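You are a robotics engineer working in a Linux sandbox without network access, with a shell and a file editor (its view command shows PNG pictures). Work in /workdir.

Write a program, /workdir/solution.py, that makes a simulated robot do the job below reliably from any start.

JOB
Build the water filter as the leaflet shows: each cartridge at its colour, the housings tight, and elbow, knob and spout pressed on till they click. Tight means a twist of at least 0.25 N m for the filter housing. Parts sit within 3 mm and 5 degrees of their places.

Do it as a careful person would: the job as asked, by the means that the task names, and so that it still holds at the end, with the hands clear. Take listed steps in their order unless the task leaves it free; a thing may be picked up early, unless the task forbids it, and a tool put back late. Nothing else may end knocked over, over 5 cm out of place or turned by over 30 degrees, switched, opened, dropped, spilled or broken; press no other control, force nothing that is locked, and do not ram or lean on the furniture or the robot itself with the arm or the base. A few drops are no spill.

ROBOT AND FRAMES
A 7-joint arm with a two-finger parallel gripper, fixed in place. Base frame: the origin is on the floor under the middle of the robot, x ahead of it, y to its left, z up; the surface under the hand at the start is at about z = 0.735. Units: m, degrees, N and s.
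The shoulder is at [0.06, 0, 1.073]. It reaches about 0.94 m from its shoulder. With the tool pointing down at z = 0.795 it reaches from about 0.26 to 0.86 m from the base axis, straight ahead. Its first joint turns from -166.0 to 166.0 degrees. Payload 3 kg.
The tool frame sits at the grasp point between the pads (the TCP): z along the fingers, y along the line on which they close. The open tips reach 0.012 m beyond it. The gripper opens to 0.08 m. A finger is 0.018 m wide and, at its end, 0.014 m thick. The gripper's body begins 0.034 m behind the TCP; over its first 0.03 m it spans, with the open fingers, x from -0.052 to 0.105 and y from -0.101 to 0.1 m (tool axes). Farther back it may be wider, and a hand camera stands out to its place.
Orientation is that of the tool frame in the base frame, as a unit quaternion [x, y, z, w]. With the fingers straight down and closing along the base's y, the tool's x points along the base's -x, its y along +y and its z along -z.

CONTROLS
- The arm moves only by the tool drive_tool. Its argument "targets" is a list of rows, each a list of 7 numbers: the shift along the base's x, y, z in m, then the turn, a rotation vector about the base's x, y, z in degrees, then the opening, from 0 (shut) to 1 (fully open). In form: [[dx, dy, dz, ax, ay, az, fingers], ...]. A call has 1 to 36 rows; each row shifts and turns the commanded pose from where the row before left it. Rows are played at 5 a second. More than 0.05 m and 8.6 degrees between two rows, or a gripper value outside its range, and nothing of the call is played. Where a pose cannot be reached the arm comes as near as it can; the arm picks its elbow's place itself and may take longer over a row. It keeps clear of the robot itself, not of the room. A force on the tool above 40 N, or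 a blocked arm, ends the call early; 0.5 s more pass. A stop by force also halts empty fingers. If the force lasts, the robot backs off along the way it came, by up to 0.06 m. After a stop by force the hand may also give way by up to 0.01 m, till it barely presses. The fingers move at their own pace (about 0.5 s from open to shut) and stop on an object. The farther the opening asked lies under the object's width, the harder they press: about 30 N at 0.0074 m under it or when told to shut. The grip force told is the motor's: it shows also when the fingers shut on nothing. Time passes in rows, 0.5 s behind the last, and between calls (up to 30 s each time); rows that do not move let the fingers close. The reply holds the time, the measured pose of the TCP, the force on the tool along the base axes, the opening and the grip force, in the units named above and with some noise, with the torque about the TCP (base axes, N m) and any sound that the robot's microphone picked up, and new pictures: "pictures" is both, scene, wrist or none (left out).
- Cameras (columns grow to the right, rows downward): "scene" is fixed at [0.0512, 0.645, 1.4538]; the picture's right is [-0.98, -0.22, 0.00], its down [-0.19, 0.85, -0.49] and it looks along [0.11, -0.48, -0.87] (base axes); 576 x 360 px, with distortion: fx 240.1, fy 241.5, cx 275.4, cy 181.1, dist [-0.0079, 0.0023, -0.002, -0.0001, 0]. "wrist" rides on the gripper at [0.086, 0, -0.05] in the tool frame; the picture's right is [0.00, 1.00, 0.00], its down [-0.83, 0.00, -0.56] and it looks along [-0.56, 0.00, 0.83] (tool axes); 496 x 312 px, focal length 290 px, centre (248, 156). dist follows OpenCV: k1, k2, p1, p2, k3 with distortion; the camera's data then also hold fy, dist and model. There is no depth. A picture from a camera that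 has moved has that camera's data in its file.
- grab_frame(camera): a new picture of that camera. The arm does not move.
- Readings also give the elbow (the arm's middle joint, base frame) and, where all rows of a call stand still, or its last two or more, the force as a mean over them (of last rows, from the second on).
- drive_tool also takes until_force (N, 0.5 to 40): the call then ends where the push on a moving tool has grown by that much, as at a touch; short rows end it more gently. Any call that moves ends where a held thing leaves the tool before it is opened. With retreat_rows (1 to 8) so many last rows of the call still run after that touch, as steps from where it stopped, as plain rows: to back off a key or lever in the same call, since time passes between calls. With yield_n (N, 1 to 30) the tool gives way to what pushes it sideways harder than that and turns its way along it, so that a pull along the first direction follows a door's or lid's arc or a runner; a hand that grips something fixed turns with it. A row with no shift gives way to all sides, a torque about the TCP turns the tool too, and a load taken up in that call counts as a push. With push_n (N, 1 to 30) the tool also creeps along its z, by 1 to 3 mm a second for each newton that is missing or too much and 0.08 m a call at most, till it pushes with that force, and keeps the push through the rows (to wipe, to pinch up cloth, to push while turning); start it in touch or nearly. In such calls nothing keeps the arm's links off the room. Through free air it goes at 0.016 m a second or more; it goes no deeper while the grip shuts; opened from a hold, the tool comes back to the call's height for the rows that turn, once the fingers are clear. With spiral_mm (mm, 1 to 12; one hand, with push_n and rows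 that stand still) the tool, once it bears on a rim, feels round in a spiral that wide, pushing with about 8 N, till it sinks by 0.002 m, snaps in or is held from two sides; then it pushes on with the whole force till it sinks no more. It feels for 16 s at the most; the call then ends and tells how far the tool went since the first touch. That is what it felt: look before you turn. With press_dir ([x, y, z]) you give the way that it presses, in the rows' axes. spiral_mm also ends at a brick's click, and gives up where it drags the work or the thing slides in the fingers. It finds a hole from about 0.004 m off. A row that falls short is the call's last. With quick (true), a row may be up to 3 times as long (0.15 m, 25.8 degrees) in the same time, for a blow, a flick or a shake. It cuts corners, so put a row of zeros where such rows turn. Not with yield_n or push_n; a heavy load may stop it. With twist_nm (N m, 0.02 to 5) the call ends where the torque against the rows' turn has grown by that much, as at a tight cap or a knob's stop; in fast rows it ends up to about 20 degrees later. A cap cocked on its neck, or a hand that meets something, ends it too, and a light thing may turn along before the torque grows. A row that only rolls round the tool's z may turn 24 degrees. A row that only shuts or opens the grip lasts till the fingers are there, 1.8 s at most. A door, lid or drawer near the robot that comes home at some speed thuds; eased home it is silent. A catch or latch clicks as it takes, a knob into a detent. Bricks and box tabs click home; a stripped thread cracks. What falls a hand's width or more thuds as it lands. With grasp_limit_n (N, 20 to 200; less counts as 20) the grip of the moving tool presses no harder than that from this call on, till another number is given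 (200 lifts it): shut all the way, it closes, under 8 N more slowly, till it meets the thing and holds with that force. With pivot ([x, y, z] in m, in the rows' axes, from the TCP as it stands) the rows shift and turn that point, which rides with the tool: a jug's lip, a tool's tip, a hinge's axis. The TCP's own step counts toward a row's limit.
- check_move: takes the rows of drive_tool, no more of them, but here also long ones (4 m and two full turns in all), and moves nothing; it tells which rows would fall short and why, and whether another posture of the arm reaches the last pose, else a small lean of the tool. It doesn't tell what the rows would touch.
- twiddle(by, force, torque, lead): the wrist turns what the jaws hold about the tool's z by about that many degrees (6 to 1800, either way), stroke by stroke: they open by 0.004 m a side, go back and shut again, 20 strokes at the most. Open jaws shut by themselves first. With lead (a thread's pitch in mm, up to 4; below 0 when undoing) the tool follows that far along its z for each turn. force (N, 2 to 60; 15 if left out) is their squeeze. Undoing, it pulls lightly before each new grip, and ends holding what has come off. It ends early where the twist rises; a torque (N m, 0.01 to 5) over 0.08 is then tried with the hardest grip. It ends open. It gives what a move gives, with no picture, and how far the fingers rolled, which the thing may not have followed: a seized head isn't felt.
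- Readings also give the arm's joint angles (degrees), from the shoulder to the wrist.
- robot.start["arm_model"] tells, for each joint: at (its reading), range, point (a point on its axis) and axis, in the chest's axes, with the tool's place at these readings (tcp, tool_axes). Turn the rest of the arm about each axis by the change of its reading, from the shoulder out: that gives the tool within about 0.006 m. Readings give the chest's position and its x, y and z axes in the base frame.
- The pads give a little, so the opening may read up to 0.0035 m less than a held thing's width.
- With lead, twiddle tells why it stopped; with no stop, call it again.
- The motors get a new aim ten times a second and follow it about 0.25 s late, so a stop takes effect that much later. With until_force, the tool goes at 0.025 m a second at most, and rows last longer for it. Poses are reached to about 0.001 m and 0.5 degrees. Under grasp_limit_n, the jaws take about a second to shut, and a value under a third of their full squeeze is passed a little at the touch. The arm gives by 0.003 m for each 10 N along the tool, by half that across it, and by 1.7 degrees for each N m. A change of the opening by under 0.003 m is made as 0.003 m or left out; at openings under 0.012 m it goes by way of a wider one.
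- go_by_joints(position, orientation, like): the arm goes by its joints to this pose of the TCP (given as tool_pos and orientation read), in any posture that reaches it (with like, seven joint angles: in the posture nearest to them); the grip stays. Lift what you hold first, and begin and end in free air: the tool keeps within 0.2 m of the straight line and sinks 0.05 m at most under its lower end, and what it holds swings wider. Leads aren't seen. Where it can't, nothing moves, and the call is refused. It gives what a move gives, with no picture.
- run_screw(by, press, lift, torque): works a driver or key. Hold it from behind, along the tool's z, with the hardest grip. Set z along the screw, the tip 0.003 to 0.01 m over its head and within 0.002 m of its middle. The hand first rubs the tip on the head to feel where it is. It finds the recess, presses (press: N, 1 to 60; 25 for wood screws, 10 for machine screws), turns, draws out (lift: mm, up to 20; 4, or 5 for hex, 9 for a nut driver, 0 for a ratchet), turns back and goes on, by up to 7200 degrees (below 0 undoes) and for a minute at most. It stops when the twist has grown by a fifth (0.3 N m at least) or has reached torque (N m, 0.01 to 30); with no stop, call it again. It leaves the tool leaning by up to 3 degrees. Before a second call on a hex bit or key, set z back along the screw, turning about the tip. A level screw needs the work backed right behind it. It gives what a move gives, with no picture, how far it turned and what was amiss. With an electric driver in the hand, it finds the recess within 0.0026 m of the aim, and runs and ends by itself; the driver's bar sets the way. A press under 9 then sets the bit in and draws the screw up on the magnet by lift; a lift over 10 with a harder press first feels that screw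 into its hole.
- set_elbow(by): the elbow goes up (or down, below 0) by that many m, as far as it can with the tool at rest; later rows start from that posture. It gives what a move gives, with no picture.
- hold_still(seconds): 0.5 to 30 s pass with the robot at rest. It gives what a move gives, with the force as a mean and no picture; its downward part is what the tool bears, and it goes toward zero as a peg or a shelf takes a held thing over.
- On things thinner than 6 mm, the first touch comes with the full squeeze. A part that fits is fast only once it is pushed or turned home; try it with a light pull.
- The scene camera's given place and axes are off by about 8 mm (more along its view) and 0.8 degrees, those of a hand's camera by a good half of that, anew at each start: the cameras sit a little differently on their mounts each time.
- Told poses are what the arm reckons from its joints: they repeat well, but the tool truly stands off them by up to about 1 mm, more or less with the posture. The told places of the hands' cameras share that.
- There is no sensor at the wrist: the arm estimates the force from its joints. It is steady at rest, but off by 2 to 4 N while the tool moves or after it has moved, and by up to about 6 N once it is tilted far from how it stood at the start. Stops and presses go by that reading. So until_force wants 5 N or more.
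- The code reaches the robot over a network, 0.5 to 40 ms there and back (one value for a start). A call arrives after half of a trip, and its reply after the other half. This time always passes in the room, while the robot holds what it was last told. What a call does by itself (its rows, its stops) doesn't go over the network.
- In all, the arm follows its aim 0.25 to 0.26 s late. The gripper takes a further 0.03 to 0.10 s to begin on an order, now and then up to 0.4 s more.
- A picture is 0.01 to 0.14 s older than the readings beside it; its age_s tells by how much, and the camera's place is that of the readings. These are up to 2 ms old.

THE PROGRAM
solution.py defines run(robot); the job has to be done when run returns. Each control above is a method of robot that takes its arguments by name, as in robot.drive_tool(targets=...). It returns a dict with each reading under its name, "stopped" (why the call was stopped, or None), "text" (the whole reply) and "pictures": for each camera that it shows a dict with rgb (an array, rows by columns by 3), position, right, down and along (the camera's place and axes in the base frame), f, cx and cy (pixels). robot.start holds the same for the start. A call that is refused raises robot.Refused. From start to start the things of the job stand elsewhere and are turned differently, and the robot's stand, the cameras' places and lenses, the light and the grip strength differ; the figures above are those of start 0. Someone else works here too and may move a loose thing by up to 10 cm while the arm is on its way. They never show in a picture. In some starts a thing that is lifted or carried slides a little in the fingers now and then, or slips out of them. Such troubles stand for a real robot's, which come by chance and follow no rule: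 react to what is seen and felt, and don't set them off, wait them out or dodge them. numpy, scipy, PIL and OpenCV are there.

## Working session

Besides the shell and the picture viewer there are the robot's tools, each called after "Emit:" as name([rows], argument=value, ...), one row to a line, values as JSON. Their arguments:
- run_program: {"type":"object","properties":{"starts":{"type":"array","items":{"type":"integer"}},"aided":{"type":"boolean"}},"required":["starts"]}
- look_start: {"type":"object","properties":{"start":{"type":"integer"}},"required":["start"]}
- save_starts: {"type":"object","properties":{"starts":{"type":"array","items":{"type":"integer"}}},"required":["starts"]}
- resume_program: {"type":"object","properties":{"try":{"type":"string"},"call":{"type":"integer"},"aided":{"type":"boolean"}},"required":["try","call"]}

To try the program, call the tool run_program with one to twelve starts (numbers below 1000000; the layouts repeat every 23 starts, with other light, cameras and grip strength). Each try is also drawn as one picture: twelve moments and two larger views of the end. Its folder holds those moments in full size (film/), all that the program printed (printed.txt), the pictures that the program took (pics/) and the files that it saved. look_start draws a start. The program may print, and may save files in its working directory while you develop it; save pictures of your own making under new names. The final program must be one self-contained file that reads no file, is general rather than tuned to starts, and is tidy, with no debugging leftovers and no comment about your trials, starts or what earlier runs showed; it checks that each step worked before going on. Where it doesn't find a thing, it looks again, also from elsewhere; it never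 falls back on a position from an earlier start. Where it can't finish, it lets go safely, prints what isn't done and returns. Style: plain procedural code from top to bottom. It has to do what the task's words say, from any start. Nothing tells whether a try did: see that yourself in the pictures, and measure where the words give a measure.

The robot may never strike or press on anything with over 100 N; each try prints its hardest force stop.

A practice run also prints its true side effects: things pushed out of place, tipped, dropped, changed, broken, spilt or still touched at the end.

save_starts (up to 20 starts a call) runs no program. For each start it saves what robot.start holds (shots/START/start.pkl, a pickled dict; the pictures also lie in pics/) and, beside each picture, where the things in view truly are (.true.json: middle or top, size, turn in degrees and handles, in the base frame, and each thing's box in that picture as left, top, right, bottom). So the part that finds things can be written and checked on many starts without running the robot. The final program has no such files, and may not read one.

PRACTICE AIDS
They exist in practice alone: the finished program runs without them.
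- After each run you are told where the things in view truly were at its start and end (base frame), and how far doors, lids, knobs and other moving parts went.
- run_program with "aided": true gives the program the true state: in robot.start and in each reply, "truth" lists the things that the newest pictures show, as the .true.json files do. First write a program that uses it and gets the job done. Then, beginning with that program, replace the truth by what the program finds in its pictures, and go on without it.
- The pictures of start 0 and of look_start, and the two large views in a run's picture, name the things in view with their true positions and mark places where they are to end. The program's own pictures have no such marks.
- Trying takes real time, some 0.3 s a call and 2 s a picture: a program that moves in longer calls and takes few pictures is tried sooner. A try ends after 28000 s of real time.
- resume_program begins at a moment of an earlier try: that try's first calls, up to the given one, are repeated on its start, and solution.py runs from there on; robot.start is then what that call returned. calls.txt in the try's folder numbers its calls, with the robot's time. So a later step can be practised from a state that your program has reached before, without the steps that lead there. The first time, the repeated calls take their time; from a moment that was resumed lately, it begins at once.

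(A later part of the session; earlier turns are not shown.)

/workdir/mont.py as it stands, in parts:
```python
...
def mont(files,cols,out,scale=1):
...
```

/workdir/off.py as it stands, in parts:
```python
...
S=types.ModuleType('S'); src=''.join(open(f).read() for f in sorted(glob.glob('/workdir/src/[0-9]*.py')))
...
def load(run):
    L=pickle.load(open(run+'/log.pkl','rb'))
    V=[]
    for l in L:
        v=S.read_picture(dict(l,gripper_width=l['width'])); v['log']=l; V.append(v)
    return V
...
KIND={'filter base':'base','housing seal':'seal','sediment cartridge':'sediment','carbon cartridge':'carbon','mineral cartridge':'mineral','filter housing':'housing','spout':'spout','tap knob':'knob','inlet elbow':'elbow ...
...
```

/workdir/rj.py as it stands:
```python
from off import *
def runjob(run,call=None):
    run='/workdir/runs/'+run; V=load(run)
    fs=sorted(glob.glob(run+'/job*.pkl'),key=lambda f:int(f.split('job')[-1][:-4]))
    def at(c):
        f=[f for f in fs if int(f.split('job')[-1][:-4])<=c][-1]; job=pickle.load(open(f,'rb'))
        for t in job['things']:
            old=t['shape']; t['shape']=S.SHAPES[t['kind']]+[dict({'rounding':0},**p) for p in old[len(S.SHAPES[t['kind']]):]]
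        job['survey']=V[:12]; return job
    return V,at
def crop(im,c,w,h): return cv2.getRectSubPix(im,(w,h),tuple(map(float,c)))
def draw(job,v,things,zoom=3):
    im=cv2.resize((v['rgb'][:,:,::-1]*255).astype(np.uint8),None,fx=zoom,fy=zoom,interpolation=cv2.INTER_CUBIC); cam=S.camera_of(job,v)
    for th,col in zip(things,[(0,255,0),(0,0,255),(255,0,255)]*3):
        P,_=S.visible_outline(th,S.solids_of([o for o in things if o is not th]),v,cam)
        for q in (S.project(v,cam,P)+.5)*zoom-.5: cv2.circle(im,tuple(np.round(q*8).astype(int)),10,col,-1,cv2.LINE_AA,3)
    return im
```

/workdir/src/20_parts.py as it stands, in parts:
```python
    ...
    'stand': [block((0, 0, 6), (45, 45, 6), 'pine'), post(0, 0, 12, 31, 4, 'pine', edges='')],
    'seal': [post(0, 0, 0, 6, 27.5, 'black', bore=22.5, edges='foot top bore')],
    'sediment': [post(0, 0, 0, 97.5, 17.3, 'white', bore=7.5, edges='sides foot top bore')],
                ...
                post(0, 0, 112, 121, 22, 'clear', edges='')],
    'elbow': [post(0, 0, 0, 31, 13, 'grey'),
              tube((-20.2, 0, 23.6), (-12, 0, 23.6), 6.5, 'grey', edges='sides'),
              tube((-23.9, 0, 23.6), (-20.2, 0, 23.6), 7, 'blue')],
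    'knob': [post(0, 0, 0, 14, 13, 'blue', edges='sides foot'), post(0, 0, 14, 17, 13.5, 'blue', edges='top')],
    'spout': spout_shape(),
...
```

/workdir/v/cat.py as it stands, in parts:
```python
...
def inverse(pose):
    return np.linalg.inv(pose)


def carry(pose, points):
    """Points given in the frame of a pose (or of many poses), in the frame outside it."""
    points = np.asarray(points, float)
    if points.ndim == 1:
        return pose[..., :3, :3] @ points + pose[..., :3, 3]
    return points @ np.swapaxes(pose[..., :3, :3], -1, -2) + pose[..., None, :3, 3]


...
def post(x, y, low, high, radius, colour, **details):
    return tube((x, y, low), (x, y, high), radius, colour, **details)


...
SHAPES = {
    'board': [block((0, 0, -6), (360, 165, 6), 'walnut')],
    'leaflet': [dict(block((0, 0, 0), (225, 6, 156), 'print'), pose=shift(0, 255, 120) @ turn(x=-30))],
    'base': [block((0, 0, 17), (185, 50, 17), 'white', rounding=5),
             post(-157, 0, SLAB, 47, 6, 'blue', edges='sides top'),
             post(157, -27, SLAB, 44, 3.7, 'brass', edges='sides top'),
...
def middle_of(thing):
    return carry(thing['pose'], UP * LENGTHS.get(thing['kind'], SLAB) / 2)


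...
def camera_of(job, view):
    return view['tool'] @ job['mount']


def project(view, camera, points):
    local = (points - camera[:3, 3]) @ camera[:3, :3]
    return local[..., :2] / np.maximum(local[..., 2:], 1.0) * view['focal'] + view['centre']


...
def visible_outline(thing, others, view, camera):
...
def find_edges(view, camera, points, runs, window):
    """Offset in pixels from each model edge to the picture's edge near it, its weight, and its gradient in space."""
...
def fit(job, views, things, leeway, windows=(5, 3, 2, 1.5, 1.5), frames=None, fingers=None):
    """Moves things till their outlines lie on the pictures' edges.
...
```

```bash
cd /workdir && sed -n '94,96p;120,123p;129,145p;151,168p' runs/019_start2/trace.txt | cut -c1-190; python3 - <<'E'
import pickle
L=pickle.load(open('/workdir/runs/019_start2/log.pkl','rb'))
for k in (39,40,41,42,43,44,45): print(k,L[k]['call'],[(t['centre'],t['tilt'],t['yaw'],t['foot_top_z']) for t in L[k]['truth'] if t['name']=='housing seal' and t['centre'][0]>.7])
E
```

```text
94 1r d[-1.6  0.5 -0.8] a[ 0.5  1.1 -0. ] o36  -> p[649.3 496.2 820.6] q[  23   62   29   65  -34   59 -102] f[-1.4, 0.4, -2.1] w54.6 g42.7  
95 11r d[  0.   0. -22.] a[0. 0. 0.] o36 {'until_force': 7.0} -> p[648.8 496.2 798.6] q[  24   64   28   64  -34   57 -102] f[-2.6, 0.8, -1.9] w54.6 g42.9  
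96 1r d[0. 0. 0.] a[0. 0. 0.] o77  -> p[648.8 496.3 798.6] q[  24   64   28   64  -34   57 -102] f[-2.6, 1.1, -2.0] w77.6 g0.1  
120 1r d[ 1.2  0.6 -0. ] a[0.2 0.2 0. ] o36  -> p[715.1 432.6 822.2] q[30 60  6 64 -6 52  6] f[-0.5, 1.5, -1.9] w55.4 g43.1  
121 11r d[  0.   0. -22.] a[-0. -0.  0.] o36 {'until_force': 7.0} -> p[715.2 433.  805. ] q[30 62  6 63 -6 51  6] f[-0.9, 1.0, -1.9] w55.4 g43.5 stopped in row 11: the force on the tool chan
122 1r d[0. 0. 0.] a[0. 0. 0.] o77  -> p[715.2 432.9 804.9] q[30 62  6 63 -6 51  6] f[-0.6, 1.1, -3.1] w77.6 g0.0  
123 2r d[ 0.  -0.1 20.9] a[0. 0. 0.] o77  -> p[715.  432.1 825.3] q[30 59  6 64 -6 52  6] f[-0.8, 0.9, -2.3] w77.6 g0.1  
129 16r d[  70.   -62.  -122.9] a[ 0.6  7.3 86.5] o70  -> p[714.6 432.  838.2] q[ 28  62  10  55 -10  63  -8] f[-2.5, 1.3, 0.4] w70.6 g0.1  
130 11r d[ -0.2   0.1 -42.7] a[ 0. -0.  0.] o70 {'until_force': 7.0} -> p[714.  431.8 795.7] q[ 28  67  10  54 -11  60  -8] f[-2.1, 0.0, -1.8] w70.6 g0.0  
131 1r d[0. 0. 0.] a[0. 0. 0.] o56  -> p[714.  431.7 795.6] q[ 28  67  10  54 -11  60  -8] f[-2.0, 0.1, -1.7] w56.2 g10.8  
132 1r d[0. 0. 0.] a[0. 0. 0.] o66  -> p[714.  431.7 795.5] q[ 28  67  10  54 -11  60  -8] f[-2.2, 0.0, -1.8] w65.9 g0.1  
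133 3r d[-0. -0. 28.] a[ 0. -0. -0.] o66  -> p[713.7 432.  823.9] q[ 28  64  10  55 -10  62  -8] f[-2.0, 1.1, -2.1] w65.9 g0.0  
134 1r d[0. 0. 0.] a[0. 0. 0.] o47  -> p[713.8 432.  824.1] q[ 28  64  10  55 -10  62  -8] f[-1.7, 1.3, -2.6] w47.2 g0.1  
135 10r d[ -0.   0. -28.] a[ 0.  0. -0.] o47 {'until_force': 7.0} -> p[714.1 432.1 813.2] q[ 28  65  10  54 -10  61  -8] f[0.0, -1.7, -1.6] w46.8 g0.0 stopped in row 6: the force on the tool
136 4r d[ 0.  0. 40.] a[0. 0. 0.] o47  -> p[714.5 431.9 852.6] q[ 28  61  10  56 -10  64  -8] f[0.5, 0.2, -3.3] w47.2 g0.2  
137 1r d[0. 0. 0.] a[0. 0. 0.] o70  -> p[714.5 432.1 853.3] q[ 28  61  10  56 -10  64  -8] f[0.9, 0.8, -2.7] w69.8 g0.2  
138 17r d[  0.    0.  -14.1] a[ -0.   0. -90.] o70  -> p[714.4 432.4 839.7] q[35 62 -4 56  4 63 77] f[-1.6, 0.2, -1.1] w69.8 g0.0  
139 11r d[ -0.2  -0.1 -43.2] a[ 0.  0. -0.] o70 {'until_force': 7.0} -> p[714.3 431.9 796.7] q[35 66 -3 54  4 60 77] f[-2.3, 0.8, -1.2] w69.8 g0.0  
140 1r d[0. 0. 0.] a[0. 0. 0.] o56  -> p[714.5 432.  796.8] q[35 66 -3 54  4 60 77] f[-1.5, 1.3, -1.0] w56.2 g0.5  
141 1r d[0. 0. 0.] a[0. 0. 0.] o66  -> p[714.4 431.9 796.7] q[35 66 -3 54  4 60 77] f[-2.3, 0.6, -1.1] w65.9 g0.1  
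142 3r d[-0.  0. 28.] a[ 0. -0.  0.] o66  -> p[714.3 431.3 824.2] q[35 63 -4 56  4 61 77] f[-0.5, 0.4, -1.9] w65.9 g0.0  
143 1r d[0. 0. 0.] a[0. 0. 0.] o47  -> p[714.2 431.5 824.2] q[35 63 -4 56  4 61 77] f[-0.6, 0.5, -1.9] w47.2 g0.1  
144 10r d[ -0.   0. -28.] a[0. 0. 0.] o47 {'until_force': 7.0} -> p[714.4 431.7 817.6] q[35 64 -4 55  4 61 77] f[0.9, 0.8, -2.4] w47.2 g0.1 stopped in row 5: the force on the tool changed by
145 4r d[ 0.  0. 40.] a[0. 0. 0.] o47  -> p[714.3 431.5 857.6] q[35 60 -4 56  4 64 77] f[-2.5, 2.0, -3.5] w47.2 g0.1  
151 16r d[  69.9  -61.8 -122.7] a[ 0.7  7.3 86.4] o70  -> p[713.7 432.  838.8] q[ 27  62  12  56 -12  63  -7] f[-1.1, 0.6, -0.5] w70.2 g0.1  
152 11r d[  0.1   0.1 -42.9] a[0. 0. 0.] o70 {'until_force': 7.0} -> p[713.7 432.  796.5] q[ 27  67  11  54 -12  60  -7] f[-1.2, -0.3, 1.2] w70.2 g0.0  
153 1r d[0. 0. 0.] a[0. 0. 0.] o56  -> p[713.6 432.  796.3] q[ 27  67  11  54 -12  60  -7] f[-2.1, -0.2, 0.6] w56.6 g1.2  
154 1r d[0. 0. 0.] a[0. 0. 0.] o66  -> p[713.6 432.  796.3] q[ 27  67  11  54 -12  60  -7] f[-1.7, -0.4, 0.5] w66.3 g0.1  
155 3r d[ 0. -0. 28.] a[ 0.  0. -0.] o66  -> p[714.1 431.4 823.9] q[ 27  64  11  55 -12  62  -7] f[0.4, 1.4, -2.9] w66.3 g0.0  
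156 1r d[0. 0. 0.] a[0. 0. 0.] o47  -> p[714.1 431.5 824.4] q[ 27  64  11  55 -12  62  -7] f[0.0, 2.0, -2.6] w47.6 g0.0  
157 10r d[ -0.  -0. -28.] a[ 0.  0. -0.] o47 {'until_force': 7.0} -> p[714.6 431.6 812.6] q[ 27  65  11  55 -12  61  -7] f[-0.5, 0.7, -1.3] w47.2 g0.1 stopped in row 7: the force on the tool
158 4r d[ 0.  0. 40.] a[0. 0. 0.] o47  -> p[714.1 432.  852.1] q[ 27  61  12  56 -11  64  -7] f[-2.0, 1.3, -2.1] w47.6 g0.0  
159 1r d[0. 0. 0.] a[0. 0. 0.] o70  -> p[714.  432.  851.9] q[ 27  61  12  56 -11  64  -7] f[-2.0, 1.4, -1.5] w70.6 g0.1  
160 17r d[ -0.    0.  -13.4] a[ -0.   0. -90.] o70  -> p[714.2 431.2 838.5] q[35 62 -2 56  2 62 78] f[-2.5, 2.1, -2.4] w70.6 g0.0  
161 11r d[ -0.1   0.3 -42.8] a[-0.   0.   0.1] o70 {'until_force': 7.0} -> p[713.9 432.3 796.2] q[35 66 -2 54  3 59 78] f[-1.6, 1.2, -0.2] w70.6 g0.0  
162 1r d[0. 0. 0.] a[0. 0. 0.] o56  -> p[714.  432.4 796.3] q[35 66 -2 54  3 59 78] f[-0.8, 1.7, -0.2] w56.6 g0.3  
163 1r d[0. 0. 0.] a[0. 0. 0.] o66  -> p[714.  432.4 796.2] q[35 66 -2 54  3 59 78] f[-1.4, 1.2, -0.4] w66.7 g0.0  
164 3r d[ 0. -0. 28.] a[-0.  0.  0.] o66  -> p[714.  432.  823.6] q[35 63 -2 56  3 61 78] f[0.7, 0.2, -2.6] w66.7 g0.1  
165 1r d[0. 0. 0.] a[0. 0. 0.] o47  -> p[714.  432.  823.7] q[35 63 -2 56  3 61 78] f[0.7, 0.3, -2.6] w47.6 g0.2  
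166 10r d[  0.   0. -28.] a[ 0. -0.  0.] o47 {'until_force': 7.0} -> p[713.8 431.6 815.7] q[35 64 -2 56  3 60 78] f[-0.1, 2.5, -2.0] w47.6 g0.1 stopped in row 6: the force on the tool change
167 4r d[ 0.  0. 40.] a[0. 0. 0.] o47  -> p[714.  431.6 855.5] q[35 60 -3 57  2 63 78] f[-0.7, 2.8, -1.6] w47.6 g0.0  
168 17r d[-61.8 -69.8 106.5] a[ 1.2 -7.4 93.2] o47  -> p[652.5 362.4 963.8] q[ 18  30  15  96  -7  50 -13] f[-0.7, -1.5, -3.9] w47.6 g0.0  
39 119 [([0.714, 0.432, 0.811], 1, -161.0, [0.808, 0.815])]
40 125 [([0.715, 0.432, 0.795], 21, -160.0, [0.78, 0.809])]
41 127 [([0.715, 0.432, 0.795], 21, -160.0, [0.78, 0.809])]
42 147 [([0.715, 0.432, 0.794], 18, -160.0, [0.779, 0.809])]
43 149 [([0.715, 0.432, 0.794], 18, -160.0, [0.779, 0.809])]
44 169 [([0.714, 0.431, 0.784], 0, -160.0, [0.781, 0.787])]
45 171 [([0.714, 0.431, 0.784], 0, -160.0, [0.781, 0.787])]
```

```bash
cd /workdir && cat > t_shape.py <<'E'
from rj import *
from scipy.optimize import minimize
V,at=runjob('019_start2')
def cost(job,views,th,w=2):
    c=0;n=0
    others=[]
    for v in views:
        cam=S.camera_of(job,v); P,R=S.visible_outline(th,others,v,cam)
        if len(P)<3: continue
        o,wt,g=S.find_edges(v,cam,P,R,w); c+=np.sum(wt*np.minimum(o**2,1.5)+(1-wt)*1.0); n+=len(P)
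    return c/n
def calib(kind,make,x0,groups):
    inst=[]
    for ks,call in groups:
        job=at(call); 
        t=[t for t in V[ks[-1]]['log']['truth'] if KIND.get(t['name'])==kind]
        c=V[ks[-1]]['tool'][:3,3]
        th=min([x for x in job['things'] if x['kind']==kind],key=lambda x:np.linalg.norm(x['pose'][:2,3]-c[:2]))
        inst.append((dict(job,things=[]),[V[k] for k in ks],th))
    def f(x,show=False):
        tot=0
        for job,views,th in inst:
            t=dict(th,shape=make(*x)); S.fit(job,views,[t],[4,4,4,.01,.01,5],(3,2,1.5)); tot+=cost(job,views,t)
            if show: print('   ',t['pose'][:3,3]); ims.append(crop(draw(job,views[-1],[t],4),S.project(views[-1],S.camera_of(job,views[-1]),S.middle_of(t))*4,640,500))
        return tot/len(inst)
    r=minimize(f,x0,method='Nelder-Mead',options=dict(initial_simplex=np.vstack([x0,x0+.5*np.eye(len(x0))]),maxfev=150,xatol=.03))
    print(kind,f(np.array(x0)),'->',r.x,f(r.x,True))
ims=[]
calib('seal',lambda r,b,h:[S.post(0,0,0,h,r,'black',bore=b,edges='foot top bore')],np.array([28.3,22.5,6]),[((12,13,14,15),31),((26,27,28,29),81),((34,35,36,37),107)])
calib('knob',lambda r,r2,h:[S.post(0,0,0,14,r,'blue',edges='sides foot'),S.post(0,0,14,h,r2,'blue',edges='top')],np.array([13,13.5,17]),[((113,114,115,116),534)])
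calib('elbow',lambda r,h:[S.post(0,0,0,h,r,'grey')]+S.SHAPES['elbow'][1:],np.array([13.,31]),[((101,102,103,104),490),((106,107,108,109),510)])
mont(ims,3,'v/a.png',1)
E
time python3 t_shape.py
```

```text
    [505.11 449.27 759.53]
    [569.72 389.13 759.57]
    [446.82 515.26 759.57]
seal 0.36332263508351065 -> [28.27 22.62  5.42] 0.2665618896666762
    [664.33 283.59 747.91]
knob 0.37830103697404666 -> [13.52 13.49 15.44] 0.18369908047832925
    [625.24 322.26 747.43]
    [162.72 516.85 735.73]
elbow 0.3209508064636065 -> [12.87 30.82] 0.2988995475899343
real	0m6.458s
user	0m5.937s
sys	0m0.636s
```

View /workdir/v/a.png

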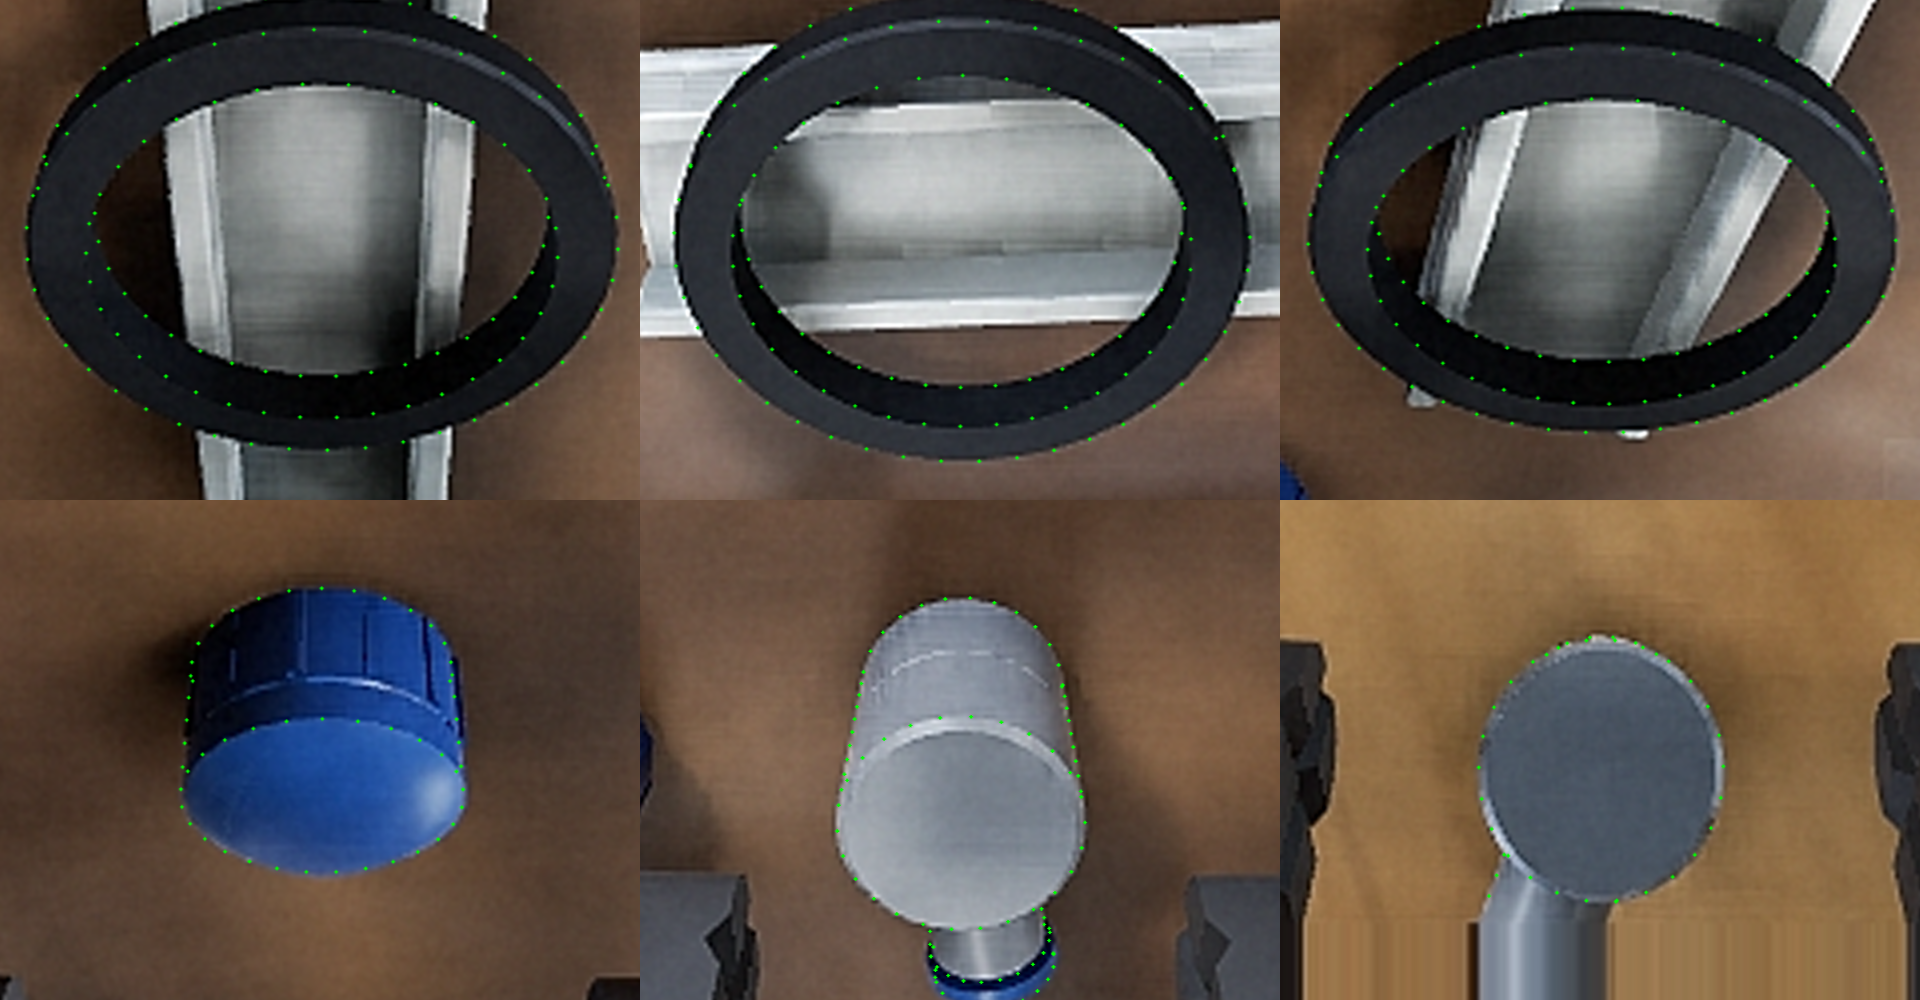

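```bash
cd /workdir && python3 - <<'E'
p='src/20_parts.py'; s=open(p).read()
s=s.replace("post(0, 0, 0, 6, 27.5, 'black', bore=22.5,","post(0, 0, 0.3, 5.7, 28.3, 'black', bore=22.6,")
s=s.replace("[post(0, 0, 0, 14, 13, 'blue', edges='sides foot'), post(0, 0, 14, 17, 13.5, 'blue', edges='top')]","[post(0, 0, 0.6, 16.1, 13.5, 'blue')]")
s=s.replace("[post(0, 0, 0, 31, 13, 'grey'),","[post(0, 0, 0.4, 31.2, 12.9, 'grey'),")
open(p,'w').write(s)
E
cat > t_stub.py <<'E'
from rj import *
from scipy.optimize import minimize
V,at=runjob('019_start2'); job=dict(at(31),things=[]); B0=job['base']['pose']
def cost(job,views,th,w=2):
    c=0;n=0
    for v in views:
        cam=S.camera_of(job,v); P,R=S.visible_outline(th,[],v,cam)
        if len(P)<3: continue
        o,wt,g=S.find_edges(v,cam,P,R,w); c+=np.sum(wt*np.minimum(o**2,1.5)+(1-wt)*1.0); n+=len(P)
    return c/n
ims=[]
for xy,x0,ks in (((-157,0),(6,47),(16,17,18,25,24)),((157,-27),(3.7,44),(38,39,117,40,41)),((157,24),(5,52),(117,118,119,41,40))):
    def f(x,show=False):
        tot=0
        for k in ks:
            t={'kind':'base','shape':[S.post(*xy,34,x[1],x[0],'blue')],'pose':B0}; S.fit(job,[V[k]],[t],[2,2,.01,.01,.01,.01],(5,3,2,1.5)); tot+=cost(job,[V[k]],t)
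            if show: print('   ',k,(S.inverse(B0)@t['pose'])[:2,3]); ims.append(crop(draw(job,V[k],[t],5),S.project(V[k],S.camera_of(job,V[k]),S.carry(B0,(*xy,40)))*5,380,380))
        return tot/len(ks)
    x0=np.array(x0,float); r=minimize(f,x0,method='Nelder-Mead',options=dict(initial_simplex=np.vstack([x0,x0+np.diag([.4,-1.5])]),maxfev=100,xatol=.03)); print(xy,f(x0),r.x,f(r.x,True))
mont(ims,5,'v/a.png',1)
E
python3 t_stub.py
```

```text
    16 [-0.03 -0.12]
    17 [0.25 0.01]
    18 [ 0.47 -0.43]
    25 [0.08 0.01]
    24 [ 0.4 -0.3]
(-157, 0) 0.22010191205546695 [ 6.14 46.4 ] 0.13403358244968425
    38 [-0.   -0.35]
    39 [-0.18 -0.4 ]
    117 [ 0.96 -0.85]
    40 [ 0.07 -0.37]
    41 [-0.54 -0.07]
(157, -27) 0.21065697126569302 [ 3.72 44.06] 0.20532570377737933
    117 [ 0.81 -0.86]
    118 [ 0.34 -0.3 ]
    119 [ 0.86 -0.6 ]
    41 [ 0.09 -0.15]
    40 [0.27 0.25]
(157, 24) 0.32730702638587167 [ 4.99 49.69] 0.2418914999170883
```

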